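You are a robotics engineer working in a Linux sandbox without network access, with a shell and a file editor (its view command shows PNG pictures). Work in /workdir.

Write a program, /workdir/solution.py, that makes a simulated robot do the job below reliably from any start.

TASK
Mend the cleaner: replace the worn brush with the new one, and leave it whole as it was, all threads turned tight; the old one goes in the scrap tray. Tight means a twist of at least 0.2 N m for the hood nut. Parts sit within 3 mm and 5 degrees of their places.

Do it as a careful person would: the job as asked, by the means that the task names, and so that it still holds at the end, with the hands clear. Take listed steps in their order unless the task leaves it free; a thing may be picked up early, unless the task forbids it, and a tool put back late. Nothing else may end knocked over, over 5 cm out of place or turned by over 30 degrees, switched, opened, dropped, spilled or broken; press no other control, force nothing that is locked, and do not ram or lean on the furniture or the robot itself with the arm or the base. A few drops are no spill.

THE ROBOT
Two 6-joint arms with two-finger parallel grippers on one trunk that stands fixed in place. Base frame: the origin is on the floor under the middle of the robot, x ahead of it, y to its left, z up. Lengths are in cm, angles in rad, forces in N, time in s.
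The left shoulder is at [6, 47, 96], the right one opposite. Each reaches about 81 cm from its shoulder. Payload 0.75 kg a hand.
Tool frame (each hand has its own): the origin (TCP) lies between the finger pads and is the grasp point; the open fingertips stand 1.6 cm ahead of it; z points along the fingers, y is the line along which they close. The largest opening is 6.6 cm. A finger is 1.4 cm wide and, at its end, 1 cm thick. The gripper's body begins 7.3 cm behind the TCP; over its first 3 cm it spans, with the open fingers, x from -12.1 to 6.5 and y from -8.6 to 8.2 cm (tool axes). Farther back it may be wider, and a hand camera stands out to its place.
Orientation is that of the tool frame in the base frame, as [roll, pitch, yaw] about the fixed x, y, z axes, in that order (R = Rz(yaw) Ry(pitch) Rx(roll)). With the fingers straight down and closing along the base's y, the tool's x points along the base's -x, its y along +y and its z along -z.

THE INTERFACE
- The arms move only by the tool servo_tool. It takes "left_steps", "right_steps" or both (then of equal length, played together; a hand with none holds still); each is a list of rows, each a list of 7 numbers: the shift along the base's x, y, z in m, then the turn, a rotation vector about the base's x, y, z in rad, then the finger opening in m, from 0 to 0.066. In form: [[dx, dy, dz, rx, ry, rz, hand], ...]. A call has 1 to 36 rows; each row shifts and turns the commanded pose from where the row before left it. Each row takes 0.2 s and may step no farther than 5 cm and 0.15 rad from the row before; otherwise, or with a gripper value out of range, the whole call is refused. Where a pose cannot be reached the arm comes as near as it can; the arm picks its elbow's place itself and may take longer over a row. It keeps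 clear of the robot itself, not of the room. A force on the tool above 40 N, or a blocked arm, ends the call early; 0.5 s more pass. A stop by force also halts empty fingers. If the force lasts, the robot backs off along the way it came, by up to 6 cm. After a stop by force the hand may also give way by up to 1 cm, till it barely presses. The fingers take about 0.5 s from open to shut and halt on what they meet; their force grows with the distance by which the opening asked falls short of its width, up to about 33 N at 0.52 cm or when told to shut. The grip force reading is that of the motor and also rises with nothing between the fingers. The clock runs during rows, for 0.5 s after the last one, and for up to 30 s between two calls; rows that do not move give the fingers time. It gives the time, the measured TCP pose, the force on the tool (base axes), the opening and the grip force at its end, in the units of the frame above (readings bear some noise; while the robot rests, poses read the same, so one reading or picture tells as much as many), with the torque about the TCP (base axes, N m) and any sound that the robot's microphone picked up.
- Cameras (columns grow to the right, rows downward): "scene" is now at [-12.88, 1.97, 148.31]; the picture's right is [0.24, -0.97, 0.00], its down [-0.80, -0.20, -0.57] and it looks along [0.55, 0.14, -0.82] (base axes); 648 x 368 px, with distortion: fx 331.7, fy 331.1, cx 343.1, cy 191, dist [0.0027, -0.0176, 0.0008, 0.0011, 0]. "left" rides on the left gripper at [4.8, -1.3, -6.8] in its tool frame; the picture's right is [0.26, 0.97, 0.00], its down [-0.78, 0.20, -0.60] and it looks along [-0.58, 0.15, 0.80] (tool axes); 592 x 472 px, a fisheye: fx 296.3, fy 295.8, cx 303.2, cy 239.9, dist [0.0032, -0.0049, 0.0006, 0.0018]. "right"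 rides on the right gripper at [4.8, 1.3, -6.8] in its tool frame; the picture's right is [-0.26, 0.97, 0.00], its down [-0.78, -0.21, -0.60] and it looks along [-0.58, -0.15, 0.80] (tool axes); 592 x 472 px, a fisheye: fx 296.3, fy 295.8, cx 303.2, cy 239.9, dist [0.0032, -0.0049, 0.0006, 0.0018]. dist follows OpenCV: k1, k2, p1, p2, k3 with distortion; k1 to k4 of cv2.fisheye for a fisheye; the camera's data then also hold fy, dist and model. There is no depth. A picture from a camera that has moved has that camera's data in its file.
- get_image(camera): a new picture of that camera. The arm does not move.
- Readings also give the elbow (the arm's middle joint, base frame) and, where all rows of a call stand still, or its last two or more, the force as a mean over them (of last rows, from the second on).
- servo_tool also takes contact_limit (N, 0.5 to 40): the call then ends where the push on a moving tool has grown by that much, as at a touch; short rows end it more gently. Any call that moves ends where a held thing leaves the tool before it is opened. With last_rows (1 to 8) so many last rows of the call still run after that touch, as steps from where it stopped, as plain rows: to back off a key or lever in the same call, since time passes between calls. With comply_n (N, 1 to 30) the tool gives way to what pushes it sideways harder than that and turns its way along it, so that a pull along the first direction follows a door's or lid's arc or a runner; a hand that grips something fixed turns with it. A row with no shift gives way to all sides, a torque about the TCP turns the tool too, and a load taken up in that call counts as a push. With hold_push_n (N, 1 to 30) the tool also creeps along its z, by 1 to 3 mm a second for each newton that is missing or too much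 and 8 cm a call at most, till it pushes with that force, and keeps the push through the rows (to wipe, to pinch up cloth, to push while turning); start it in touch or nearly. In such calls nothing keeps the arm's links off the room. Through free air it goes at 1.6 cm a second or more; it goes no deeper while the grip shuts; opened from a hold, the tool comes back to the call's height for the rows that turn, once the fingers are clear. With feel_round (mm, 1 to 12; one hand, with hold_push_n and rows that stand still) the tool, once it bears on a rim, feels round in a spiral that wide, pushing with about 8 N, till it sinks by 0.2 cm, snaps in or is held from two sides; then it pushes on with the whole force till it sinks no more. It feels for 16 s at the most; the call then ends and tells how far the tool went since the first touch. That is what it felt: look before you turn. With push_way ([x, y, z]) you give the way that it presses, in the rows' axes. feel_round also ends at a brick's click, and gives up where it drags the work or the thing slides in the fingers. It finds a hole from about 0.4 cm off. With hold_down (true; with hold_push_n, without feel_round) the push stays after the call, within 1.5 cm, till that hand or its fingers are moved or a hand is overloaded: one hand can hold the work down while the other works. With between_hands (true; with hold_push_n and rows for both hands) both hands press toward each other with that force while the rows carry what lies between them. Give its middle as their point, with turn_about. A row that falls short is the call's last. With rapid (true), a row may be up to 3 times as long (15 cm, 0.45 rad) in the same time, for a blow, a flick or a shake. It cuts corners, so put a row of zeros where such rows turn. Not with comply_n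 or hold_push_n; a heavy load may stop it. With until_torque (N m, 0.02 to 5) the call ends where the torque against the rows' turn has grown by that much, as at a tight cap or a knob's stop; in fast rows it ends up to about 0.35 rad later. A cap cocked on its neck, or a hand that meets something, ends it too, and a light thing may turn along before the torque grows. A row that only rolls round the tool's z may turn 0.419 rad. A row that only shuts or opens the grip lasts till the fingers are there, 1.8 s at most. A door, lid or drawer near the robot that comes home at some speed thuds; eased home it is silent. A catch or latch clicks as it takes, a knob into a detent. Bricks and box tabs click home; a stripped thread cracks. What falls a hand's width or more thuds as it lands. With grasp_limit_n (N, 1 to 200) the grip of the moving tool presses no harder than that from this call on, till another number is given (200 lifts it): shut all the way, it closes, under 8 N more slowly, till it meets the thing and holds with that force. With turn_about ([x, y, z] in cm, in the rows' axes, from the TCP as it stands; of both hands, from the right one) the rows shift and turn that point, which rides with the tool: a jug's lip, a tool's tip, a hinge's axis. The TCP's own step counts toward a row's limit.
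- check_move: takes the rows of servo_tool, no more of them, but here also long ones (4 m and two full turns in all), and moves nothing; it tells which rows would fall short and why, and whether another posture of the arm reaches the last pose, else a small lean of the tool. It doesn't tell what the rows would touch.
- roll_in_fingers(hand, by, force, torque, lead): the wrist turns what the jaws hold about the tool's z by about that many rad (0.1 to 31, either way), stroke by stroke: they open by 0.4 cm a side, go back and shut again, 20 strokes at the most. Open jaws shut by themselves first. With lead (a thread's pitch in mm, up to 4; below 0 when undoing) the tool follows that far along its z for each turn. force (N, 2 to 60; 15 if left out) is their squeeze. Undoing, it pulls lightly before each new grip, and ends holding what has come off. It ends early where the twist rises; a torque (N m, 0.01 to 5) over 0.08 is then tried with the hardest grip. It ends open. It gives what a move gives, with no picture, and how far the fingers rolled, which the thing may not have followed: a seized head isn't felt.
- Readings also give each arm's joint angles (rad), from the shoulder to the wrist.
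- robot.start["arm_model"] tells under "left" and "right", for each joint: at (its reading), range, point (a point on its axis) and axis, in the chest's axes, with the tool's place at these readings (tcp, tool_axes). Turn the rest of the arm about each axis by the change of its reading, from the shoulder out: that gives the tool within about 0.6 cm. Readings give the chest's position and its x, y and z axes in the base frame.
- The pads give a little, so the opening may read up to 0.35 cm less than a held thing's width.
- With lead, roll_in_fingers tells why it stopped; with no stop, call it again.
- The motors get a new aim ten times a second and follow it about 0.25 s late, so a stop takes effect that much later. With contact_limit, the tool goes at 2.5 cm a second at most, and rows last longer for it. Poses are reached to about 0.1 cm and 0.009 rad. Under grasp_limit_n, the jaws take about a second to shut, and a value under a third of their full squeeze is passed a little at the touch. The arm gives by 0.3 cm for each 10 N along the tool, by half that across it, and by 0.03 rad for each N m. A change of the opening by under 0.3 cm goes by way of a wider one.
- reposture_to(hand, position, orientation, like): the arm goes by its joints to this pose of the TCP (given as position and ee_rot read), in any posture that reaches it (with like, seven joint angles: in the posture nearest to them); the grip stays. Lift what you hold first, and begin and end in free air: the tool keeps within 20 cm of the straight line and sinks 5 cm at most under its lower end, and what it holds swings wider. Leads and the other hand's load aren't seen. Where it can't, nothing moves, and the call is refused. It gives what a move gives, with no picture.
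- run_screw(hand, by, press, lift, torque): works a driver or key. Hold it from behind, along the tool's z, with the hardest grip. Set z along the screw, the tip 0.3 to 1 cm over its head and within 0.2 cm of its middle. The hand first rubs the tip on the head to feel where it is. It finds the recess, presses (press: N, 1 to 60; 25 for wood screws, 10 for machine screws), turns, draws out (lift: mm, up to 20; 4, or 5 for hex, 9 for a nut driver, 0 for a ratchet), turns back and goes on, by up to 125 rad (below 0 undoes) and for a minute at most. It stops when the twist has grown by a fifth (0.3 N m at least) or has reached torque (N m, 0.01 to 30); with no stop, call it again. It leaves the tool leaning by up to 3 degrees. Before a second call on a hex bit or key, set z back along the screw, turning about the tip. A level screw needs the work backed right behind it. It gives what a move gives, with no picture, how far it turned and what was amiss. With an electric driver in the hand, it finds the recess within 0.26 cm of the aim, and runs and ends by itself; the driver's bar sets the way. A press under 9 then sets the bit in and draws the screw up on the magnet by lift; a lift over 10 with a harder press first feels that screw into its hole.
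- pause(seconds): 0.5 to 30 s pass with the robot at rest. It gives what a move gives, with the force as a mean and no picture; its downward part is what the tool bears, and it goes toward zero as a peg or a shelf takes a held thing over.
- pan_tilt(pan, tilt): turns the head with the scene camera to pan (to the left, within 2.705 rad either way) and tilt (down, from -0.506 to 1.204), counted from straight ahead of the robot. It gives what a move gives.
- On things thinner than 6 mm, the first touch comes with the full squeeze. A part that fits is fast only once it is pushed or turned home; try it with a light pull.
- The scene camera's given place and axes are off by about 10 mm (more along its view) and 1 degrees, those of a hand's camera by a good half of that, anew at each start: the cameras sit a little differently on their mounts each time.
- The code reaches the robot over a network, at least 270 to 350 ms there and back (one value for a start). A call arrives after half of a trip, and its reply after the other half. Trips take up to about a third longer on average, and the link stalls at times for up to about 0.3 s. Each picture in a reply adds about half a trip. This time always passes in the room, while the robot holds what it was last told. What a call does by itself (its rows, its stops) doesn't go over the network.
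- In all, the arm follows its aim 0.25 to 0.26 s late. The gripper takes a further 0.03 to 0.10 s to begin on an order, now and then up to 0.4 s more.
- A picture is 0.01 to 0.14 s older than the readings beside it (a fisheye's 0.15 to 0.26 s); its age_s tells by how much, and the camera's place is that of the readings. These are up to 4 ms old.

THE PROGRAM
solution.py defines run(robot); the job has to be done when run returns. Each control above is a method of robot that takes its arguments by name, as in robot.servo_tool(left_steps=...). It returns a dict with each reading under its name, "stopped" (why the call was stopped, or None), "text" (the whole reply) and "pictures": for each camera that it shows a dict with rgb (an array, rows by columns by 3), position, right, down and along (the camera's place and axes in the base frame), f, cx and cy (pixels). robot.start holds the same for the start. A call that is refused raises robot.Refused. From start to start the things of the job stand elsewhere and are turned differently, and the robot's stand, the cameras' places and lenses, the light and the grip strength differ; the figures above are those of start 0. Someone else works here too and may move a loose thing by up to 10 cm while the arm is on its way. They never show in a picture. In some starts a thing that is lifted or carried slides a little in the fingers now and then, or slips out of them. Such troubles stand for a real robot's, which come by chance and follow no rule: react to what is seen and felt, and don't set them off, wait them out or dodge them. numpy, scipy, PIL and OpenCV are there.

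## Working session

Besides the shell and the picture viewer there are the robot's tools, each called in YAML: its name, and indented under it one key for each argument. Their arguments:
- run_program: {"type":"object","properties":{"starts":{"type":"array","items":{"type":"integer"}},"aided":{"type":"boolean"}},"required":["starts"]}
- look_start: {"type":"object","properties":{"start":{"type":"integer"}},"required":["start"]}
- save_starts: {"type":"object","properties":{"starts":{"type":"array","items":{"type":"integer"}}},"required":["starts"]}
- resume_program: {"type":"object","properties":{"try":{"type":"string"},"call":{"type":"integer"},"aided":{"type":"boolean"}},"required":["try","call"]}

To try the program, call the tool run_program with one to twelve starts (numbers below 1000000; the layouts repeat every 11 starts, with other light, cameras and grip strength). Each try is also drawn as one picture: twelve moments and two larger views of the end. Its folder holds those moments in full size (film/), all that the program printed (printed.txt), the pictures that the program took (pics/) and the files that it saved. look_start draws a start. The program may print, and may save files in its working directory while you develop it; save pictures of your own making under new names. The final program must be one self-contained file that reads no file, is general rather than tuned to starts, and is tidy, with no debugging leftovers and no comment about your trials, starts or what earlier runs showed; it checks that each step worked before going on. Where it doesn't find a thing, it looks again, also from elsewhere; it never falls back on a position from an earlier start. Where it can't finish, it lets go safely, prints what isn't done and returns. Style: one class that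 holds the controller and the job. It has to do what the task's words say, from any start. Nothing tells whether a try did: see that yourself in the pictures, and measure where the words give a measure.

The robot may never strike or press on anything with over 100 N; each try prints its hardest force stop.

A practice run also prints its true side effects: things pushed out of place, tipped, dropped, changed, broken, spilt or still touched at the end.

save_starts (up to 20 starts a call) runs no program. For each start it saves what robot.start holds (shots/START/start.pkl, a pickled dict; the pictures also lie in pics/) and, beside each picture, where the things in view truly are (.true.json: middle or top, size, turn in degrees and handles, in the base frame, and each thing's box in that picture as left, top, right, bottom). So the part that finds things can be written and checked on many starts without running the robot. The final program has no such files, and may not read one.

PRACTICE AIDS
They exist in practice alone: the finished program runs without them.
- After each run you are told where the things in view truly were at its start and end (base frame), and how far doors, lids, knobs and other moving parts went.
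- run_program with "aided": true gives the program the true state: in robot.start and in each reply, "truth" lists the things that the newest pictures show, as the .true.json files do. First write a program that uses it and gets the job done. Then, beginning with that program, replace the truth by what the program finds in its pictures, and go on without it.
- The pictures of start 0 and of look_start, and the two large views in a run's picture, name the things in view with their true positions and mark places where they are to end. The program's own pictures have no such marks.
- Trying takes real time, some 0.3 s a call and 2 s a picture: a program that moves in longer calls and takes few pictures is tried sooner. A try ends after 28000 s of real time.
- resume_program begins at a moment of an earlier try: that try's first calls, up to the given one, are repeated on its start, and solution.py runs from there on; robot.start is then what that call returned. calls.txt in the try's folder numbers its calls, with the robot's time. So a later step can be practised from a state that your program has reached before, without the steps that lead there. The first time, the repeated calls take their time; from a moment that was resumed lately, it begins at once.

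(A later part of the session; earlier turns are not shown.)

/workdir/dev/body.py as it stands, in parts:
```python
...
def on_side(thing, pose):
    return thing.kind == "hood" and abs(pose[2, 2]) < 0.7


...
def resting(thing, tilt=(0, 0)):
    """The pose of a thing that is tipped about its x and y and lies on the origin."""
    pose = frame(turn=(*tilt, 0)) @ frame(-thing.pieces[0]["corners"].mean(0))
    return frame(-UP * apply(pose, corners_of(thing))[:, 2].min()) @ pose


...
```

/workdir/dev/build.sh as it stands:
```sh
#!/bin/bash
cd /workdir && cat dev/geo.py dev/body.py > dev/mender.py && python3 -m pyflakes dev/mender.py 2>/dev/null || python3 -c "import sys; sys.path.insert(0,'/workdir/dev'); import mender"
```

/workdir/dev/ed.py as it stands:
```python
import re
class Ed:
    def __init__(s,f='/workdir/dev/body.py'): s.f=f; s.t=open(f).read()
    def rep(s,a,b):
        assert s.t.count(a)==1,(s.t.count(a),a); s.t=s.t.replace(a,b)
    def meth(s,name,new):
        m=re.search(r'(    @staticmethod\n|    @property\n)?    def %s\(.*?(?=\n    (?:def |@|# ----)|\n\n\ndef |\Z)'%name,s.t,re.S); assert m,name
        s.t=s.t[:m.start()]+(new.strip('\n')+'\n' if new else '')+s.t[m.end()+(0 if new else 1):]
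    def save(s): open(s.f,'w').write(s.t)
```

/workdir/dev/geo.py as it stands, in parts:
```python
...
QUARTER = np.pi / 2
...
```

```bash
cd /workdir; grep -n "scenario\|SCEN\|MISHAP" runs/056_start10/log.txt | cut -c1-120; awk '/SCEN ok drop/{c++} c>=2' runs/056_start10/log.txt | grep -vE "search|try |solar|spot (nut|guard|brush|tray)|TRUE (fitted|worn|bearing)" | sed 's/dq \[[^]]*\]//; s/  */ /g; s/\[ /[/g' | cut -c1-190 | head -150
```

```text
325:[ 231  543.0] == scenario -0.9
453:[ 247  614.2] MISHAP Trying again: the fingers missed the hood.
550:[ 272  678.8] SCEN ok -0.9 41
573:[ 286  709.6] == scenario drop
644:[ 311  775.6] SCEN ok drop 25
662:[ 322  800.8] MISHAP Trying again: the hood left the fingers.
739:[ 357  872.2] == scenario -0.9
899:[ 373  965.0] MISHAP Trying again: the fingers missed the hood.
987:[ 395 1026.5] SCEN ok -0.9 38
1011:[ 408 1055.8] == scenario drop
1125:[ 423 1131.0] MISHAP Trying again: the fingers missed the hood.
1206:[ 445 1188.6] SCEN ok drop 37
1225:[ 456 1213.8] MISHAP Trying again: the hood left the fingers.
1738:[ 484 1430.5] MISHAP Trying again: the hood wasn't found.
1898:[ 493 1500.4] MISHAP Trying again: the hood has moved.
2203:[ 513 1639.4] MISHAP Trying again: the hood has moved.
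[445 1188.6] SCEN ok drop 37
[445 1188.6] > pick hood
[445 1188.6] > find hood
[446 1192.2] move 3 [-0.14 12.83 16.2 180. 0. ] err [0.09 -0.19 0.11] F [2.1 -0.4 -1.4] gap 6.62
[447 1192.2] look m=0.81 hand [-0.06 12.65 16.31 -179.85 0.35] corr [-0.01 0. 0.01] 0.0deg
[447 1192.2] spot hood True bench m=0.95 [-0.16 12.83 0.04 0.28 0.11]
[448 1195.9] move 3 [0.18 12.83 16.2 -179.72 0.11] err [-0.02 0.01 0. ] F [2.2 -2.1 -1.1] gap 6.62
[449 1198.7] move 5 [0.18 12.83 8.95 -179.72 0.11] err [0.1 0.01 0.06] F [-2. 1. -2.6] gap 6.62
[450 1198.7] look m=0.73 hand [0.26 12.87 8.98 -179.77 0.22] corr [-0.02 0.03 -0.03] 0.1deg
[450 1198.7] spot hood True bench m=0.93 [-0.11 12.88 0.06 0.27 0.12]
[451 1202.1] move 3 [0.23 12.88 8.38 -179.73 0.12] err [-0.05 -0.15 -0.01] F [1.3 -0.2 -1.5] gap 6.62
[452 1204.6] move 4 [0.23 12.88 5.66 -179.73 0.12] err [-0.05 -0.18 -0.01] F [3.1 -1.3 -2.6] gap 6.62
[453 1206.9] move 3 [0.23 12.88 5.66 -179.73 0.12] err [-0.01 -0.12 0.17] F [7.6 -4.2 -0.6] gap 6.62
[454 1206.9] TRUE brush hood [(-0.14, 12.73, 3.1, 0.0, 0)]
[454 1209.0] fingers 0 (10,) 5.17 10.1 [0.22 12.86 5.81 -179.98 0.13]
[455 1209.0] !! servo_tool stopped in row 13 (left hand): the held thing left the tool; the commanded pose is now the measured one ['heard: thud, thud']
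[455 1209.0] TRUE brush hood [(-7.14, 40.38, -70.0, -179.0, 110)]
[456 1212.5] TRUE brush hood [(-6.86, 39.53, -71.4, -175.0, 90)]
[456 1213.8] push 12 [0.22 12.86 20.36 -179.98 0.13] err [-0.06 0.02 -1.18] F [2.3 -2.1 3.1] gap 1.29
[456 1213.8] MISHAP Trying again: the hood left the fingers.
[458 1216.3] fingers 1.61 () 1.58 0.0 [0.19 12.89 19.14 179.99 0.31]
[458 1216.3] > pick hood
[459 1217.8] fingers 6.800000000000001 () 6.59 0.0 [0.14 12.94 19.08 -179.98 0.21]
[459 1217.8] > find hood
[460 1217.8] look m=0.87 hand [0.15 12.91 19.1 -179.99 0.29] corr [0.01 -0.03 0.02] 0.1deg
[460 1217.8] spot hood False None m=0.00 [-0.16 12.85 13.44 0.03 0.37]
[460 1217.8] > scene_view
[461 1234.4] move 10 [19.91 9.14 21.99 -179.74 8.06] err [0.01 0.36 -0.83] F [-7.6 1.5 -3.3] gap 6.59
[462 1234.4] fitc m=0.89 [-57.38 37.47 74.03]
[462 1234.4] spot hood False None m=0.00 [-0.16 12.85 13.44 0.03 0.37]
[463 1251.5] move 8 [3.96 2.09 20.6 159.64 5.25] err [-0.14 -0.2 -0.45] F [17.3 -9.8 2. ] gap 6.59
[464 1251.5] look m=0.87 hand [3.87 1.9 20.24 159.41 5.22] corr [0.05 0.01 0.1 ] 0.1deg
[464 1251.5] spot hood False None m=0.00 [-0.16 12.85 13.44 0.03 0.37]
[465 1268.2] move 8 [-12.02 7.97 20.6 143.48 0.28] err [-0.13 -0.14 -0.1 ] F [5.3 -4.9 0.6] gap 6.59
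[466 1268.2] look m=0.88 hand [-12.17 7.86 20.5 143.45 0.72] corr [-0.02 0.03 0. ] 0.2deg
[466 1268.2] spot hood False None m=0.00 [-0.16 12.85 13.44 0.03 0.37]
[467 1292.6] move 13 [17.93 8.11 20.59 174.72 6.28] err [0.11 0.12 -0.45] F [17. -3.8 2.9] gap 6.59
[468 1292.6] look m=0.50 hand [18.04 8.23 20.14 174.81 5.64] corr [0. 0. 0.] 0.0deg
[468 1292.6] spot hood False None m=0.00 [-0.16 12.85 13.44 0.03 0.37]
[469 1306.3] move 16 [-0.1 5.99 20.6 53.52 0.79] err [-0. -0.03 -0.21] F [2.8 -1.8 -0.9] gap 6.59
[470 1306.3] look m=0.86 hand [-0.15 5.94 20.29 53.22 3.63] corr [-0.05 -0.02 -0.1 ] 0.1deg
[470 1306.3] spot hood False None m=0.00 [-0.16 12.85 13.44 0.03 0.37]
[471 1325.6] move 16 [-0.05 0.21 20.58 -124.82 8.05] err [0.11 -0.22 0.21] F [14. -8.9 2.6] gap 6.59
[472 1325.6] look m=0.95 hand [0.14 0.01 20.73 -124.72 8.43] corr [0.07 0.02 -0.06] 0.1deg
[472 1325.6] spot hood False None m=0.00 [-0.16 12.85 13.44 0.03 0.37]
[473 1345.0] move 7 [-14. 0.12 20.59 -138.4 4.03] err [-0.25 0.07 0.25] F [-6.2 5.6 -3. ] gap 6.59
[474 1345.0] look m=0.87 hand [-14.28 0.19 20.85 -138.43 4.26] corr [-0.02 -0.01 0.01] 0.1deg
[474 1345.0] spot hood False None m=0.00 [-0.16 12.85 13.44 0.03 0.37]
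[475 1368.0] move 12 [13.85 2.34 20.54 -112.42 15.34] err [0.09 0.09 -0.27] F [-7.1 2.7 -4.2] gap 6.59
[476 1368.0] look m=0.95 hand [13.9 2.37 20.32 -112.22 15.04] corr [-0.04 -0.06 0.04] 0.1deg
[476 1368.0] spot hood True astray m=0.71 [2.29 -0.13 6.48 -0.21 1.04]
[477 1385.5] move 13 [2.21 0. 19.68 -179.83 8.74] err [-0.36 -0. 0.58] F [-15.4 8.9 -3.8] gap 6.59
[478 1385.5] look m=0.55 hand [1.87 0.02 20.26 -179.76 7.95] corr [0.02 0.02 -0.01] 0.0deg
[478 1385.5] spot hood True astray m=0.88 [-2.36 3.05 7.31 -89.86 89.5 ]
[479 1396.0] move 4 [-2.37 0.08 16.98 -179.98 3.63] err [-0.01 -0.02 -0.22] F [6.6 -4.1 0. ] gap 6.59
[480 1396.0] look m=0.94 hand [-2.43 0.04 16.82 -179.79 2.81] corr [-0.04 -0.02 0.06] 0.2deg
[480 1396.0] spot hood True astray m=0.68 [-0.48 -3.33 6.69 90.16 86.51]
[481 1412.8] move 3 [-0.51 -0.18 16.35 -179.95 4.98] err [0.1 0.02 -0.1 ] F [13.5 -8.5 2.2] gap 6.59
[482 1412.8] look m=0.91 hand [-0.39 -0.16 16.25 -179.7 4.66] corr [0.02 0. 0. ] 0.1deg
[482 1412.8] spot hood True astray m=0.54 [0.17 -3.4 6.95 90.73 89.93]
[483 1430.5] move 17 [-4.09 2.07 20.6 -31.62 1.03] err [0.05 0.08 -0.39] F [7.7 -4.7 1.2] gap 6.59
[484 1430.5] look m=0.90 hand [-4.04 2.16 20.22 -31.62 4.28] corr [0. 0.01 0.01] 0.2deg
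[484 1430.5] spot hood False None m=0.00 [0.17 -3.4 6.95 90.73 89.93]
[484 1430.5] MISHAP Trying again: the hood wasn't found.
[486 1447.1] fingers 6.6 () 6.59 0.0 [-4.07 2. 19.76 -31.64 6.9 ]
[486 1447.1] > pick hood
[486 1447.1] > find hood
[487 1447.1] look m=0.89 hand [-4.07 2.03 19.73 -31.67 6.85] corr [-0. 0.03 -0.03] 0.1deg
[487 1447.1] spot hood True astray m=0.66 [1.53 -2.64 7.21 89.99 87.91]
[488 1466.7] move 17 [1.5 0.51 17.04 -179.95 4.88] err [0.13 -0.2 0.77] F [-14.7 8.9 -2.4] gap 6.59
[489 1466.7] look m=0.93 hand [1.66 0.33 17.8 179.99 4.08] corr [0.03 0.02 -0.01] 0.3deg
[489 1466.7] spot hood True astray m=0.78 [-2.37 2.97 7.05 -89.43 88.72]
[490 1483.2] move 4 [-2.36 -0. 17.06 -179.98 3.95] err [-0.13 -0.01 0.05] F [-0.3 0.5 -2.7] gap 6.59
[491 1483.2] look m=0.95 hand [-2.48 -0.01 17.08 179.94 3.38] corr [-0. 0. -0.03] 0.0deg
[491 1483.2] spot hood True astray m=0.68 [-0.51 2.97 6.64 -90.04 87.72]
[491 1483.2] > tell_top hood
[492 1500.4] move 16 [-0.51 8.91 16.2 89.96 0. ] err [-0.13 0.13 0.24] F [-3.7 1.4 -2. ] gap 6.59
[493 1500.4] look m=0.87 hand [-0.62 9.02 16.4 90.07 2.86] corr [0.01 -0.02 -0.03] 0.2deg
[493 1500.4] spot hood False astray m=0.00 [-0.52 -3.13 6.4 89.96 87.72]
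[493 1500.4] MISHAP Trying again: the hood has moved.
[495 1516.7] fingers 6.6 () 6.59 0.1 [-0.53 8.79 16.32 89.69 5.12]
[495 1516.7] > pick hood
[495 1516.7] > find hood
[496 1521.4] move 15 [-0.54 0.01 16.32 -179.96 4.44] err [0.08 -0.08 0.12] F [-11.8 6.3 -4.1] gap 6.59
[497 1521.4] look m=0.94 hand [-0.41 -0.07 16.49 179.98 3.42] corr [0.04 -0. 0.05] 0.1deg
[497 1521.4] spot hood True astray m=0.70 [0.16 2.87 6.5 -90.11 89.48]
[498 1535.4] move 3 [0.13 -0.08 16.28 -179.95 5.06] err [-0.03 -0.02 -0.73] F [21.7 -13.6 1. ] gap 6.59
[499 1535.4] look m=0.93 hand [0.13 -0.11 15.57 179.9 4.07] corr [0.03 -0. 0.02] 0.0deg
[499 1535.4] spot hood True astray m=0.66 [-3.07 2.75 7. -88.9 88.13]
[500 1550.0] push 3 [0.12 -0.09 16.25 179.91 5.06] err [-0.05 0.02 -0.05] F [10.7 -6.7 -0.2] gap 6.59
[501 1552.5] move 4 [-3.02 -0.21 17.15 -179.97 4.28] err [0.14 0.17 -0.16] F [14.6 -9.1 1.5] gap 6.59
[502 1552.5] look m=0.91 hand [-2.92 -0.05 16.97 -179.94 3.79] corr [-0.03 -0. -0.02] 0.1deg
[502 1552.5] spot hood True astray m=0.69 [-0.61 2.99 6.63 -89.82 87.24]
[503 1552.5] look m=0.96 hand [-2.95 -0.08 17.08 -179.95 3.92] corr [-0.03 -0.03 0.11] 0.1deg
[503 1552.5] spot hood True astray m=0.69 [-0.6 -3.32 6.7 90.18 86.97]
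[504 1581.8] move 3 [-0.63 -0.17 16.36 -179.96 4.91] err [0.01 0.04 0.09] F [-4. 3.3 -2.6] gap 6.59
[505 1581.8] look m=0.93 hand [-0.62 -0.1 16.39 -179.99 4.42] corr [0.01 0.03 -0.07] 0.1deg
[505 1581.8] spot hood False astray m=0.00 [-0.6 -3.32 6.7 90.18 86.97]
[505 1581.8] > scene_view
[506 1597.7] move 10 [19.9 9.14 21.99 -179.73 8.21] err [0.14 0.09 -0.15] F [-2.5 0.1 -3.3] gap 6.59
[507 1597.7] fitc m=0.90 [-57.39 37.48 74.07]
[507 1597.7] spot hood False None m=0.00 [-0.6 -3.32 6.7 90.18 86.97]
[508 1611.3] move 8 [3.96 2.09 20.6 159.64 5.35] err [-0.21 -0.01 0.31] F [2.4 -1.1 1.1] gap 6.59
[509 1611.3] look m=0.90 hand [3.76 2.07 20.95 159.61 5.49] corr [0.01 -0.01 0.04] 0.1deg
[509 1611.3] spot hood True astray m=0.89 [-1.71 3.92 7.33 -90. 89.49]
[510 1621.7] move 7 [-1.72 0.91 17.04 -179.99 1.78] err [0.08 -0.09 0.1 ] F [10.8 -7.1 1.6] gap 6.59
[511 1621.7] look m=0.90 hand [-1.64 0.83 17.08 -179.95 1.92] corr [0.01 0.01 -0.06] 0.0deg
[511 1621.7] spot hood True astray m=0.67 [-0.12 3.08 6.81 -90.36 88.78]
[511 1621.7] > tell_top hood
[512 1639.4] move 16 [-0.08 9.02 16.2 89.64 0. ] err [-0.06 -0.18 0.22] F [4.5 -1.4 -0.3] gap 6.59
[513 1639.4] look m=0.88 hand [-0.13 8.92 16.32 89.7 2.99] corr [0. 0.08 -0.1 ] 0.3deg
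[513 1639.4] spot hood False astray m=0.00 [-0.15 -3.02 6.68 89.64 88.78]
[513 1639.4] MISHAP Trying again: the hood has moved.
[515 1654.2] fingers 6.6 () 6.59 0.0 [0.24 8.8 16.23 89.72 4.88]
[515 1654.2] > pick hood
[515 1654.2] > find hood
[516 1658.9] move 15 [-0.16 0.12 16.8 -179.96 4.71] err [0.2 -0.04 0.12] F [-2.5 2.6 -3. ] gap 6.59
[517 1658.9] look m=0.95 hand [0.07 0.05 17.03 -179.97 4.01] corr [0.03 -0.02 0.11] 0.2deg
[517 1658.9] spot hood True astray m=0.86 [-2.68 2.93 6.57 -89.82 89.32]
[518 1670.0] move 3 [-2.69 -0.05 16.24 -179.98 3.37] err [0.01 0.08 0.39] F [-2.9 2.5 -0.9] gap 6.59
[519 1670.0] look m=0.92 hand [-2.73 0.05 16.6 179.74 3.28] corr [-0.05 0.01 -0.02] 0.1deg
[519 1670.0] spot hood True astray m=0.73 [-3.41 2.92 6.45 -89.86 89.54]
[519 1670.0] > tell_top hood
[520 1686.2] move 15 [-3.42 8.87 16.2 90.14 0. ] err [-0.01 -0.23 0.28] F [8.8 -5. 1. ] gap 6.59
[521 1686.2] look m=0.91 hand [-3.43 8.58 16.45 90.11 2.97] corr [0.01 -0.05 -0.03] 0.1deg
[521 1686.2] spot hood False astray m=0.00 [-3.4 -3.18 6.4 90.14 89.54]
[521 1686.2] Traceback (most recent call last):
 File "/workdir/dev/mender.py", line 1579, in persist
 return step(*arguments)
 File "/workdir/dev/mender.py", line 1605, in bring
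 self.pick(thing)
 ~~~~~~~~~^^^^^^^
 File "/workdir/dev/dbg.py", line 136, in g
 try: r=getattr(super(Dbg,s),name)(*a,**k)
 ~~~~~~~~~~~~~~~~~~~~~~~~~~^^^^^^^^
 File "/workdir/dev/mender.py", line 1291, in pick
 self.tell_top(thing)
 ~~~~~~~~~~~~~^^^^^^^
 File "/workdir/dev/dbg.py", line 136, in g
 try: r=getattr(super(Dbg,s),name)(*a,**k)
 ~~~~~~~~~~~~~~~~~~~~~~~~~~^^^^^^^^
 File "/workdir/dev/mender.py", line 1077, in tell_top
 self.confirm(hood, picture)
 ~~~~~~~~~~~~^^^^^^^^^^^^^^^
 File "/workdir/dev/mender.py", line 1355, in confirm
 raise RuntimeError(f"the {thing.kind} has moved")
RuntimeError: the hood has moved

The above exception was the direct cause of the following exception:
```

```bash
cd /workdir/dev; cat > /tmp/e1.py <<'EOF'
import sys; sys.path.insert(0,'/workdir/dev')
from ed import Ed
e=Ed()
e.rep('''            turn, count = (QUARTER, 3) if thing.round else (0.3, 1)
''','''            if middle[2, 3] > 3 and on_side(thing, resting(thing, tilt)):
                continue
            turn, count = (QUARTER, 3) if thing.round else (0.3, 1)
''')
e.save()
EOF
python3 /tmp/e1.py && bash build.sh; echo '{"truth":1}' > cfg.json; cp body.py body_v9.py; cp geo.py geo_v9.py; cd ..; awk '/== scenario knock/{f=1} f' runs/056_start8/log.txt | grep -vE "search|try |solar|spot (nut|guard|brush|tray)|TRUE (fitted|worn|bearing)" | sed 's/dq \[[^]]*\]//; s/  */ /g; s/\[ /[/g' | cut -c1-170 | head -70
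```

```text
[398 1052.3] == scenario knock
[398 1052.3] > pick hood
[399 1054.5] fingers 6.800000000000001 () 6.59 0.0 [1.11 12.49 16.32 89.8 0.94]
[399 1054.5] > find hood
[400 1054.5] look m=0.79 hand [1.12 12.48 16.3 89.81 0.97] corr [0.01 -0.01 -0.02] 0.0deg
[400 1054.5] spot hood False None m=0.00 [1.03 12.65 2.6 90.03 89.96]
[400 1054.5] > scene_view
[401 1086.4] move 17 [20. 9. 22. -180. 0.] err [-0.01 -0.05 0.11] F [-14.6 3.5 -5.5] gap 6.59
[402 1086.4] fitc m=0.87 [-52.87 36.26 74.54]
[402 1086.4] spot hood True astray m=0.78 [1.01 18.55 2.61 -89.79 89.96]
[403 1112.3] move 13 [1.02 15.5 16.2 -180. 0. ] err [-0.09 -0.23 0.13] F [6.3 -5.3 1.2] gap 6.59
[404 1112.3] look m=0.85 hand [0.94 15.27 16.35 -179.79 0.4 ] corr [0. -0.01 0.03] 0.1deg
[404 1112.3] spot hood True astray m=0.95 [1.03 18.54 2.59 -89.98 89.94]
[404 1112.3] > tell_top hood
[405 1117.6] move 13 [1.02 24.49 16.2 90.02 0. ] err [0.16 -0.08 0.23] F [2.6 -1.9 0.9] gap 6.59
[406 1117.6] look m=0.85 hand [1.18 24.43 16.38 89.91 0.58] corr [-0.01 0.02 -0.05] 0.1deg
[406 1117.6] spot hood True astray m=0.85 [1.06 12.39 2.61 90.17 89.41]
[407 1122.7] move 12 [0.7 15.5 16.2 0.17 0.61] err [-0. 0.2 -0.19] F [-2.8 1. -2.1] gap 6.59
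[408 1122.7] TRUE brush hood [(-0.92, 10.54, 2.6, 0.0, 90)]
[408 1125.5] move 6 [0.7 15.5 8.03 0.17 0.61] err [-0.04 -0.02 -0.27] F [7.1 -4.4 -2.9] gap 6.59
[409 1125.5] look m=0.76 hand [0.66 15.47 7.76 0.54 0.62] corr [0. -0.01 -0. ] 0.1deg
[409 1125.5] spot hood True astray m=0.89 [-0.88 7.49 2.56 89.75 89.59]
[409 1125.5] MISHAP Trying again: the hood has moved.
[411 1135.9] fingers 6.6 () 6.59 0.0 [0.61 15.49 7.8 0.65 0.76]
[412 1139.1] push 8 [0.61 15.49 16.2 0.65 0.76] err [-0.09 -0. 0.06] F [-0.8 0.4 -1.8] gap 6.59
[412 1139.1] > pick hood
[412 1139.1] > find hood
[413 1144.0] move 16 [-0.86 10.54 16.2 180. 0. ] err [-0.03 0.18 -0.17] F [-1.6 1.8 -1.8] gap 6.59
[414 1144.0] look m=0.84 hand [-0.92 10.7 16.06 179.93 0.71] corr [-0.03 -0.02 0.02] 0.2deg
[414 1144.0] spot hood True astray m=0.76 [-1.11 7.34 3.44 89.44 85.79]
[414 1144.0] > tell_top hood
[415 1172.8] move 14 [-0.99 19.36 16.2 89.44 0. ] err [0.02 -0.23 0.27] F [3.8 -2.1 0.3] gap 6.59
[416 1172.8] look m=0.81 hand [-0.98 19.17 16.42 89.67 0.74] corr [0. 0.04 -0.05] 0.3deg
[416 1172.8] spot hood True astray m=0.80 [-0.92 7.43 2.71 90.03 89.05]
[417 1191.7] move 12 [-1.29 10.57 16.2 0.04 1.04] err [-0.05 0.13 -0. ] F [-7. 5.8 -1.7] gap 6.59
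[418 1194.5] move 6 [-1.29 10.57 8.16 0.04 1.04] err [0.04 0.02 0.01] F [-1.9 2. -1.7] gap 6.59
[419 1194.5] look m=0.81 hand [-1.28 10.58 8.2 -0.13 1.19] corr [-0.03 -0.01 0.03] 0.3deg
[419 1194.5] spot hood True astray m=0.83 [-0.91 7.49 2.61 89.63 89.7 ]
[420 1221.4] move 3 [-1.24 10.59 7.5 -0.37 0.31] err [-0.14 0.12 -0.08] F [-5.4 5.1 -1.8] gap 6.59
[421 1224.0] move 4 [-1.24 10.55 5.15 -0.37 0.31] err [-0.11 -0.04 -0.01] F [0.2 -0.9 -1.4] gap 6.59
[422 1224.0] TRUE brush hood [(-0.92, 10.39, 2.6, 0.0, 90)]
[422 1225.4] fingers 0 (10,) 6.09 9.2 [-1.38 10.47 5.13 -0.68 0.5 ]
[423 1225.4] TRUE brush hood [(-0.92, 10.39, 17.1, 0.0, 90)]
[423 1229.4] push 12 [-1.38 10.47 19.78 -0.68 0.5 ] err [0.01 -0.16 -0.13] F [5.6 -4.1 -0.6] gap 6.09
[424 1229.4] TRUE brush hood [(-0.99, 10.32, 17.1, 0.0, 90)]
[424 1229.4] look m=0.71 hand [-1.37 10.32 19.63 -0.66 0.5 ] corr [-0. 0.01 -0.01] 0.0deg held m=0.78 [0.44 3.04 2.57] [-0.17 -126.67 -127.8 ] at [-0.98 7.26 17.09 89.37 
[424 1229.4] > park hood
[425 1229.4] TRUE brush hood [(-0.92, 10.39, 17.1, 0.0, 90)]
[425 1229.4] TRUE hood nut [(-17.11, 3.82, 0.7, 65.0, 0)]
[425 1229.4] > put_down
[426 1229.4] TRUE brush hood [(0.92, 14.92, 30.8, -180.0, 22)]
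[426 1242.3] move 24 [1.43 17.33 31.81 -89.86 66.57] err [0.1 -0.1 0.05] F [1. -0.4 2.3] gap 6.09
[427 1242.3] TRUE brush hood [(0.71, 15.13, 6.8, -180.0, 23)]
[427 1246.4] move 12 [1.43 17.33 8.32 -89.86 66.57] err [-0.15 0.21 -0.57] F [-0.9 0. -2.4] gap 6.09
[428 1246.4] TRUE brush hood [(0.64, 15.06, 6.8, 179.0, 23)]
[428 1246.4] look m=0.62 hand [1.28 17.4 7.86 -90.42 65.66] corr [0.01 -0.14 0.11] 0.3deg held m=0.72 [0.5 3.05 2.57] [0.63 126.81 127.74] at [0.75 16.32 4.02 179.69 23.9
[429 1246.4] TRUE brush hood [(0.85, 14.85, 3.8, -180.0, 23)]
[429 1250.5] push 8 [1.47 17.34 4.44 -89.7 66.66] err [-0.06 -0.28 0.48] F [-5.8 1.6 8.7] gap 6.08
[431 1251.7] TRUE brush hood [(0.85, 14.99, 3.8, -180.0, 20)]
[431 1253.2] fingers 7.699999999999999 () 6.58 0.1 [1.45 17.06 4.92 -89.67 67.62]
[432 1253.2] TRUE brush hood [(0.85, 16.55, 3.0, -180.0, 0)]
[432 1257.3] push 12 [1.42 21.23 6.63 -89.67 67.62] err [0.03 -0.21 -0.02] F [0.8 -0.7 -4.6] gap 6.58
[433 1262.4] push 17 [1.46 21.02 28.68 -89.69 67.99] err [-0.02 -0.02 0.23] F [-0.1 0.8 2.1] gap 6.58
[433 1262.4] > find hood
[434 1269.8] move 29 [0.94 14.66 16.2 -180. 0. ] err [-0.19 0.19 -0.17] F [-1.6 0.2 -4. ] gap 6.58
[435 1269.8] look m=0.82 hand [0.77 14.93 16.01 -179.93 0.92] corr [0.01 0.08 -0.02] 0.2deg
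[435 1269.8] spot hood True astray m=0.95 [0.99 16.61 0.01 179.78 0.95]
[435 1269.8] SCEN ok knock 37
[435 1269.8] == withdraw
```

run_program:
  starts: [110,114,122,124,125,129,132,139,140,168,171,310]
  aided: true

```text
start 110: the program ran to its end; ended at 1327 s after 581 calls; force stops 0; side effects: none; picture: runs/057_start110/film.png
truly, at the start (base frame, cm): new brush middle [52.4, 38.8, 76.3], turned 24.0 degrees; brush hood middle [52.0, 18.7, 81.3], turned -135.0 degrees; splash guard middle [52.0, 18.7, 84.8], turned -135.0 degrees; hood nut middle [55.9, 22.7, 85.9], turned -135.0 degrees; hood nut middle [48.0, 14.8, 85.9], turned -135.0 degrees; scrap top [34.3, 11.0, 74.4], turned -135.0 degrees; scrap tray middle [34.3, 11.0, 75.2], turned -135.0 degrees
truly, at the end (base frame, cm): bearing bridge middle [52.0, 18.7, 83.7], turned -135.0 degrees; brush hood middle [52.0, 18.6, 81.3], turned -135.0 degrees; splash guard middle [52.1, 18.7, 84.8], turned -135.0 degrees; hood nut middle [55.9, 22.7, 85.9], turned -43.0 degrees; hood nut middle [48.0, 14.8, 85.9], turned -54.0 degrees; worn brush middle [34.4, 10.7, 76.7], turned -135.0 degrees; scrap top [34.3, 10.9, 74.4], turned -135.0 degrees
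The cleaner is mended.
calls 581 t 1326.6 real 1244 cpu 88

start 114: the program ran to its end; ended at 702 s after 267 calls; force stops 0; side effects: none; picture: runs/057_start114/film.png
truly, at the start (base frame, cm): new brush middle [41.1, 14.0, 76.3], turned 1.0 degrees; brush hood middle [52.0, 11.7, 81.3], turned -135.0 degrees; splash guard middle [52.0, 11.7, 84.8], turned -135.0 degrees; hood nut middle [55.9, 15.6, 85.9], turned -135.0 degrees; hood nut middle [48.0, 7.7, 85.9], turned -135.0 degrees; scrap top [34.3, 3.9, 74.4], turned -135.0 degrees; scrap tray middle [34.3, 3.9, 75.2], turned -135.0 degrees; hold-down bar middle [73.2, 32.9, 74.6], turned -46.0 degrees
truly, at the end (base frame, cm): fitted brush middle [53.2, 12.9, 80.7], turned -135.0 degrees; new brush middle [40.8, 14.2, 76.3], turned 5.0 degrees; bearing bridge middle [42.6, 12.1, 74.4], turned -129.0 degrees; brush hood middle [47.7, 24.3, 77.0], turned -135.0 degrees; splash guard middle [62.8, 29.1, 74.4], turned -135.0 degrees; hood nut middle [59.8, 34.7, 74.7], turned -54.0 degrees; hood nut middle [56.4, 31.3, 74.7], turned -66.0 degrees; worn brush middle [50.8, 10.5, 80.7], turned -135.0 degrees; scrap top [34.3, 3.9, 74.4], turned -135.0 degrees; scrap tray middle [34.3, 3.9, 75.2], turned -135.0 degrees
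Trying again: the hood left the fingers.
Trying again: the bridge left the fingers.
Trying again: the hand has no room at the bridge.
Trying again: the hand has no room at the bridge.
Trying again: the hand has no room at the bridge.
Stopped: the hand has no room at the bridge. Not done: take off the bridge; tell the worn brush from the good one; put the worn brush in the tray; fit
calls 267 t 701.5 real 826 cpu 164

start 122: the program ran to its end; ended at 1459 s after 643 calls; force stops 0; side effects: none; picture: runs/057_start122/film.png
truly, at the start (base frame, cm): new brush middle [42.3, 15.6, 76.3], turned 53.0 degrees; brush hood middle [52.0, 11.7, 81.3], turned -135.0 degrees; splash guard middle [52.0, 11.7, 84.8], turned -135.0 degrees; hood nut middle [55.9, 15.6, 85.9], turned -135.0 degrees; hood nut middle [48.0, 7.7, 85.9], turned -135.0 degrees; scrap top [34.3, 3.9, 74.4], turned -135.0 degrees; scrap tray middle [34.3, 3.9, 75.2], turned -135.0 degrees
truly, at the end (base frame, cm): new brush middle [50.8, 10.5, 80.7], turned 55.0 degrees; bearing bridge middle [52.0, 11.6, 83.7], turned -135.0 degrees; brush hood middle [52.1, 11.6, 81.3], turned -135.0 degrees; splash guard middle [52.1, 11.6, 84.8], turned -135.0 degrees; hood nut middle [55.9, 15.6, 85.9], turned -26.0 degrees; hood nut middle [48.0, 7.7, 85.9], turned -47.0 degrees; worn brush middle [34.6, 3.8, 76.7], turned -134.0 degrees; scrap top [34.3, 3.9, 74.4], turned -135.0 degrees; scrap tray middle [34.3, 3.9, 75.2], turned -135.0 degrees
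Trying again: the bridge left the fingers.
The cleaner is mended.
calls 643 t 1459.2 real 1379 cpu 120

start 124: the program ran to its end; ended at 1453 s after 638 calls; force stops 0; side effects: none; picture: runs/057_start124/film.png
truly, at the start (base frame, cm): new brush middle [48.3, 27.8, 76.3], turned -99.0 degrees; brush hood middle [52.0, 18.7, 81.3], turned -135.0 degrees; splash guard middle [52.0, 18.7, 84.8], turned -135.0 degrees; hood nut middle [55.9, 22.7, 85.9], turned -135.0 degrees; hood nut middle [48.0, 14.8, 85.9], turned -135.0 degrees; scrap top [41.5, 9.4, 74.8], turned 154.0 degrees; scrap tray middle [41.5, 9.3, 75.6], turned 154.0 degrees; leaflet middle [71.0, -2.0, 87.3], turned -118.0 degrees
truly, at the end (base frame, cm): bearing bridge middle [52.0, 18.7, 83.7], turned -135.0 degrees; brush hood middle [52.0, 18.6, 81.3], turned -135.0 degrees; splash guard middle [52.0, 18.7, 84.8], turned -135.0 degrees; hood nut middle [55.9, 22.7, 85.9], turned -48.0 degrees; hood nut middle [48.0, 14.8, 85.9], turned -28.0 degrees; worn brush middle [41.7, 9.4, 77.1], turned -129.0 degrees; scrap top [41.5, 9.4, 74.8], turned 154.0 degrees
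Trying again: the hood left the fingers.
Trying again: the nut has moved.
The cleaner is mended.
calls 638 t 1452.6 real 1373 cpu 120

start 125: the program ran to its end; ended at 1512 s after 668 calls; force stops 0; side effects: none; picture: runs/057_start125/film.png
truly, at the start (base frame, cm): new brush middle [41.1, 14.0, 76.3], turned 1.0 degrees; brush hood middle [52.0, 11.7, 81.3], turned -135.0 degrees; splash guard middle [52.0, 11.7, 84.8], turned -135.0 degrees; hood nut middle [55.9, 15.6, 85.9], turned -135.0 degrees; hood nut middle [48.0, 7.7, 85.9], turned -135.0 degrees; scrap top [34.3, 3.9, 74.4], turned -135.0 degrees; scrap tray middle [34.3, 3.9, 75.2], turned -135.0 degrees
truly, at the end (base frame, cm): new brush middle [50.8, 10.4, 80.7], turned 63.0 degrees; bearing bridge middle [52.0, 11.6, 83.7], turned -135.0 degrees; brush hood middle [52.0, 11.6, 81.3], turned -135.0 degrees; splash guard middle [52.0, 11.6, 84.8], turned -135.0 degrees; hood nut middle [55.9, 15.6, 85.9], turned -26.0 degrees; hood nut middle [48.0, 7.7, 85.9], turned -52.0 degrees; worn brush middle [34.7, 3.8, 76.7], turned -135.0 degrees; scrap top [34.3, 3.9, 74.4], turned -135.0 degrees; scrap tray middle [34.3, 3.9, 75.2], turned -135.0 degrees
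Trying again: the hood left the fingers.
Trying again: the brush left the fingers.
The cleaner is mended.
calls 668 t 1512.0 real 1373 cpu 108

start 129: the program ran to its end; ended at 1508 s after 671 calls; force stops 0; side effects: none; picture: runs/057_start129/film.png
truly, at the start (base frame, cm): new brush middle [38.0, 9.6, 76.3], turned -131.0 degrees; brush hood middle [52.0, 11.7, 81.3], turned -135.0 degrees; splash guard middle [52.0, 11.7, 84.8], turned -135.0 degrees; hood nut middle [55.9, 15.6, 85.9], turned -135.0 degrees; hood nut middle [48.0, 7.7, 85.9], turned -135.0 degrees; scrap top [52.9, -0.5, 74.4], turned 110.0 degrees; scrap tray middle [52.9, -0.5, 75.2], turned 110.0 degrees; leaflet middle [71.1, -11.2, 87.3], turned -131.0 degrees
truly, at the end (base frame, cm): bearing bridge middle [52.1, 11.7, 83.7], turned -135.0 degrees; brush hood middle [52.1, 11.6, 81.3], turned -135.0 degrees; splash guard middle [52.0, 11.7, 84.8], turned -135.0 degrees; hood nut middle [55.9, 15.6, 85.9], turned -13.0 degrees; hood nut middle [48.0, 7.7, 85.9], turned -56.0 degrees; worn brush middle [53.2, -0.2, 76.7], turned -71.0 degrees; scrap top [52.9, -0.5, 74.4], turned 110.0 degrees
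Trying again: the guard left the fingers.
Trying again: the bridge left the fingers.
The cleaner is mended.
calls 671 t 1507.8 real 1441 cpu 108

start 132: the program ran to its end; ended at 1404 s after 614 calls; force stops 0; side effects: none; picture: runs/057_start132/film.png
truly, at the start (base frame, cm): new brush middle [52.4, 38.8, 76.3], turned 24.0 degrees; brush hood middle [52.0, 18.7, 81.3], turned -135.0 degrees; splash guard middle [52.0, 18.7, 84.8], turned -135.0 degrees; hood nut middle [55.9, 22.7, 85.9], turned -135.0 degrees; hood nut middle [48.0, 14.8, 85.9], turned -135.0 degrees; scrap top [34.3, 11.0, 74.4], turned -135.0 degrees; scrap tray middle [34.3, 11.0, 75.2], turned -135.0 degrees; leaflet middle [69.9, 2.6, 87.3], turned -142.0 degrees
truly, at the end (base frame, cm): bearing bridge middle [52.0, 18.7, 83.7], turned -135.0 degrees; brush hood middle [52.1, 18.7, 81.3], turned -135.0 degrees; splash guard middle [52.0, 18.8, 84.8], turned -135.0 degrees; hood nut middle [55.9, 22.7, 85.9], turned -40.0 degrees; hood nut middle [48.0, 14.8, 85.9], turned -40.0 degrees; worn brush middle [34.7, 10.9, 76.7], turned -142.0 degrees; scrap top [34.3, 11.0, 74.4], turned -135.0 degrees
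The cleaner is mended.
calls 614 t 1403.5 real 1293 cpu 97

start 139: the program ran to its end; ended at 1809 s after 818 calls; force stops 0; side effects: none; picture: runs/057_start139/film.png
truly, at the start (base frame, cm): new brush middle [50.5, 28.9, 76.3], turned 52.0 degrees; brush hood middle [55.5, 15.2, 81.3], turned -135.0 degrees; splash guard middle [55.5, 15.2, 84.8], turned -135.0 degrees; hood nut middle [59.5, 19.2, 85.9], turned -135.0 degrees; hood nut middle [51.5, 11.3, 85.9], turned -135.0 degrees; scrap top [42.2, 9.4, 74.6], turned -134.0 degrees; scrap tray middle [42.2, 9.5, 75.5], turned -134.0 degrees
truly, at the end (base frame, cm): fitted brush middle [56.7, 16.4, 80.7], turned -135.0 degrees; new brush middle [54.3, 14.0, 80.7], turned 53.0 degrees; bearing bridge middle [55.6, 15.2, 83.7], turned -135.0 degrees; brush hood middle [47.0, 25.1, 77.0], turned -135.0 degrees; splash guard middle [62.0, 32.8, 74.4], turned -135.0 degrees; hood nut middle [33.4, 5.7, 74.7], turned -28.0 degrees; hood nut middle [34.3, 13.7, 74.7], turned -58.0 degrees; worn brush middle [42.6, 9.5, 76.9], turned -134.0 degrees; scrap top [42.2, 9.4, 74.6], turned -134.0 degrees
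Trying again: the hood didn't go on its pins.
Trying again: the hood didn't go on its pins.
Trying again: the hood didn't go on its pins.
Trying again: the hood didn't go on its pins.
Stopped: the hood didn't go on its pins. Not done: fit the hood; fit the guard; screw a nut on tight; screw a nut on tight; check the cleaner.
calls 818 t 1808.4 real 2090 cpu 310

start 140: the program ran to its end; ended at 1566 s after 712 calls; force stops 0; side effects: none; picture: runs/057_start140/film.png
truly, at the start (base frame, cm): new brush middle [38.0, 9.6, 76.3], turned -131.0 degrees; brush hood middle [52.0, 11.7, 81.3], turned -135.0 degrees; splash guard middle [52.0, 11.7, 84.8], turned -135.0 degrees; hood nut middle [55.9, 15.6, 85.9], turned -135.0 degrees; hood nut middle [48.0, 7.7, 85.9], turned -135.0 degrees; scrap top [52.9, -0.5, 74.4], turned 110.0 degrees; scrap tray middle [52.9, -0.5, 75.2], turned 110.0 degrees
truly, at the end (base frame, cm): new brush middle [50.8, 10.5, 80.7], turned -131.0 degrees; bearing bridge middle [52.0, 11.7, 83.7], turned -135.0 degrees; brush hood middle [52.1, 11.7, 81.3], turned -135.0 degrees; splash guard middle [52.1, 11.7, 84.8], turned 45.0 degrees; hood nut middle [55.9, 15.6, 85.9], turned -58.0 degrees; hood nut middle [48.0, 7.7, 85.9], turned -43.0 degrees; worn brush middle [53.5, -0.9, 76.7], turned -73.0 degrees; scrap top [52.9, -0.5, 74.4], turned 110.0 degrees
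Trying again: the guard left the fingers.
Trying again: the guard left the fingers.
The cleaner is mended.
calls 712 t 1566.1 real 1456 cpu 122

start 168: the program ran to its end; ended at 1347 s after 607 calls; force stops 0; side effects: none; picture: runs/057_start168/film.png
truly, at the start (base frame, cm): new brush middle [48.3, 27.8, 76.3], turned -99.0 degrees; brush hood middle [52.0, 18.7, 81.3], turned -135.0 degrees; splash guard middle [52.0, 18.7, 84.8], turned -135.0 degrees; hood nut middle [55.9, 22.7, 85.9], turned -135.0 degrees; hood nut middle [48.0, 14.8, 85.9], turned -135.0 degrees; scrap top [41.5, 9.4, 74.8], turned 154.0 degrees; scrap tray middle [41.5, 9.3, 75.6], turned 154.0 degrees
truly, at the end (base frame, cm): bearing bridge middle [52.0, 18.7, 83.7], turned -135.0 degrees; brush hood middle [52.0, 18.7, 81.3], turned -135.0 degrees; splash guard middle [52.0, 18.6, 84.8], turned -135.0 degrees; hood nut middle [55.9, 22.7, 85.9], turned -47.0 degrees; hood nut middle [48.0, 14.8, 85.9], turned -41.0 degrees; worn brush middle [41.7, 9.3, 77.1], turned -128.0 degrees; scrap top [41.5, 9.4, 74.8], turned 154.0 degrees
The cleaner is mended.
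calls 607 t 1347.3 real 1280 cpu 91

start 171: the program ran to its end; ended at 1406 s after 627 calls; force stops 0; side effects: none; picture: runs/057_start171/film.png
truly, at the start (base frame, cm): new brush middle [53.6, 38.5, 76.3], turned 60.0 degrees; brush hood middle [48.4, 22.3, 81.3], turned -135.0 degrees; splash guard middle [48.4, 22.3, 84.8], turned -135.0 degrees; hood nut middle [52.4, 26.2, 85.9], turned -135.0 degrees; hood nut middle [44.5, 18.3, 85.9], turned -135.0 degrees; scrap top [30.8, 14.5, 74.4], turned -135.0 degrees; scrap tray middle [30.8, 14.5, 75.2], turned -135.0 degrees; leaflet middle [64.3, 4.1, 87.3], turned -125.0 degrees
truly, at the end (base frame, cm): bearing bridge middle [48.5, 22.3, 83.7], turned -135.0 degrees; brush hood middle [48.6, 22.2, 81.3], turned -135.0 degrees; splash guard middle [48.4, 22.2, 84.8], turned -135.0 degrees; hood nut middle [52.4, 26.2, 85.9], turned -33.0 degrees; hood nut middle [44.5, 18.3, 85.9], turned -44.0 degrees; worn brush middle [31.3, 14.2, 76.7], turned -135.0 degrees; scrap top [30.8, 14.5, 74.4], turned -135.0 degrees
Trying again: the hood left the fingers.
The cleaner is mended.
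calls 627 t 1405.7 real 1330 cpu 118

start 310: the program ran to its end; ended at 1552 s after 664 calls; force stops 0; side effects: none; picture: runs/057_start310/film.png
truly, at the start (base frame, cm): new brush middle [65.5, 11.0, 76.3], turned -133.0 degrees; brush hood middle [52.0, 11.7, 81.3], turned -135.0 degrees; splash guard middle [52.0, 11.7, 84.8], turned -135.0 degrees; hood nut middle [55.9, 15.6, 85.9], turned -135.0 degrees; hood nut middle [48.0, 7.7, 85.9], turned -135.0 degrees; scrap top [42.9, -0.5, 74.6], turned 5.0 degrees; scrap tray middle [42.9, -0.5, 75.5], turned 5.0 degrees
truly, at the end (base frame, cm): new brush middle [50.8, 10.5, 80.7], turned -69.0 degrees; bearing bridge middle [52.0, 11.7, 83.7], turned -135.0 degrees; brush hood middle [52.1, 11.6, 81.3], turned -135.0 degrees; splash guard middle [52.1, 11.7, 84.8], turned -135.0 degrees; hood nut middle [55.9, 15.6, 85.9], turned -24.0 degrees; hood nut middle [48.0, 7.7, 85.9], turned -35.0 degrees; worn brush middle [43.2, -0.6, 76.9], turned -86.0 degrees; scrap top [42.9, -0.5, 74.6], turned 5.0 degrees; scrap tray middle [42.9, -0.5, 75.5], turned 5.0 degrees
Trying again: the hood left the fingers.
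Trying again: the fingers missed the hood.
The cleaner is mended.
calls 664 t 1551.8 real 1478 cpu 160
```

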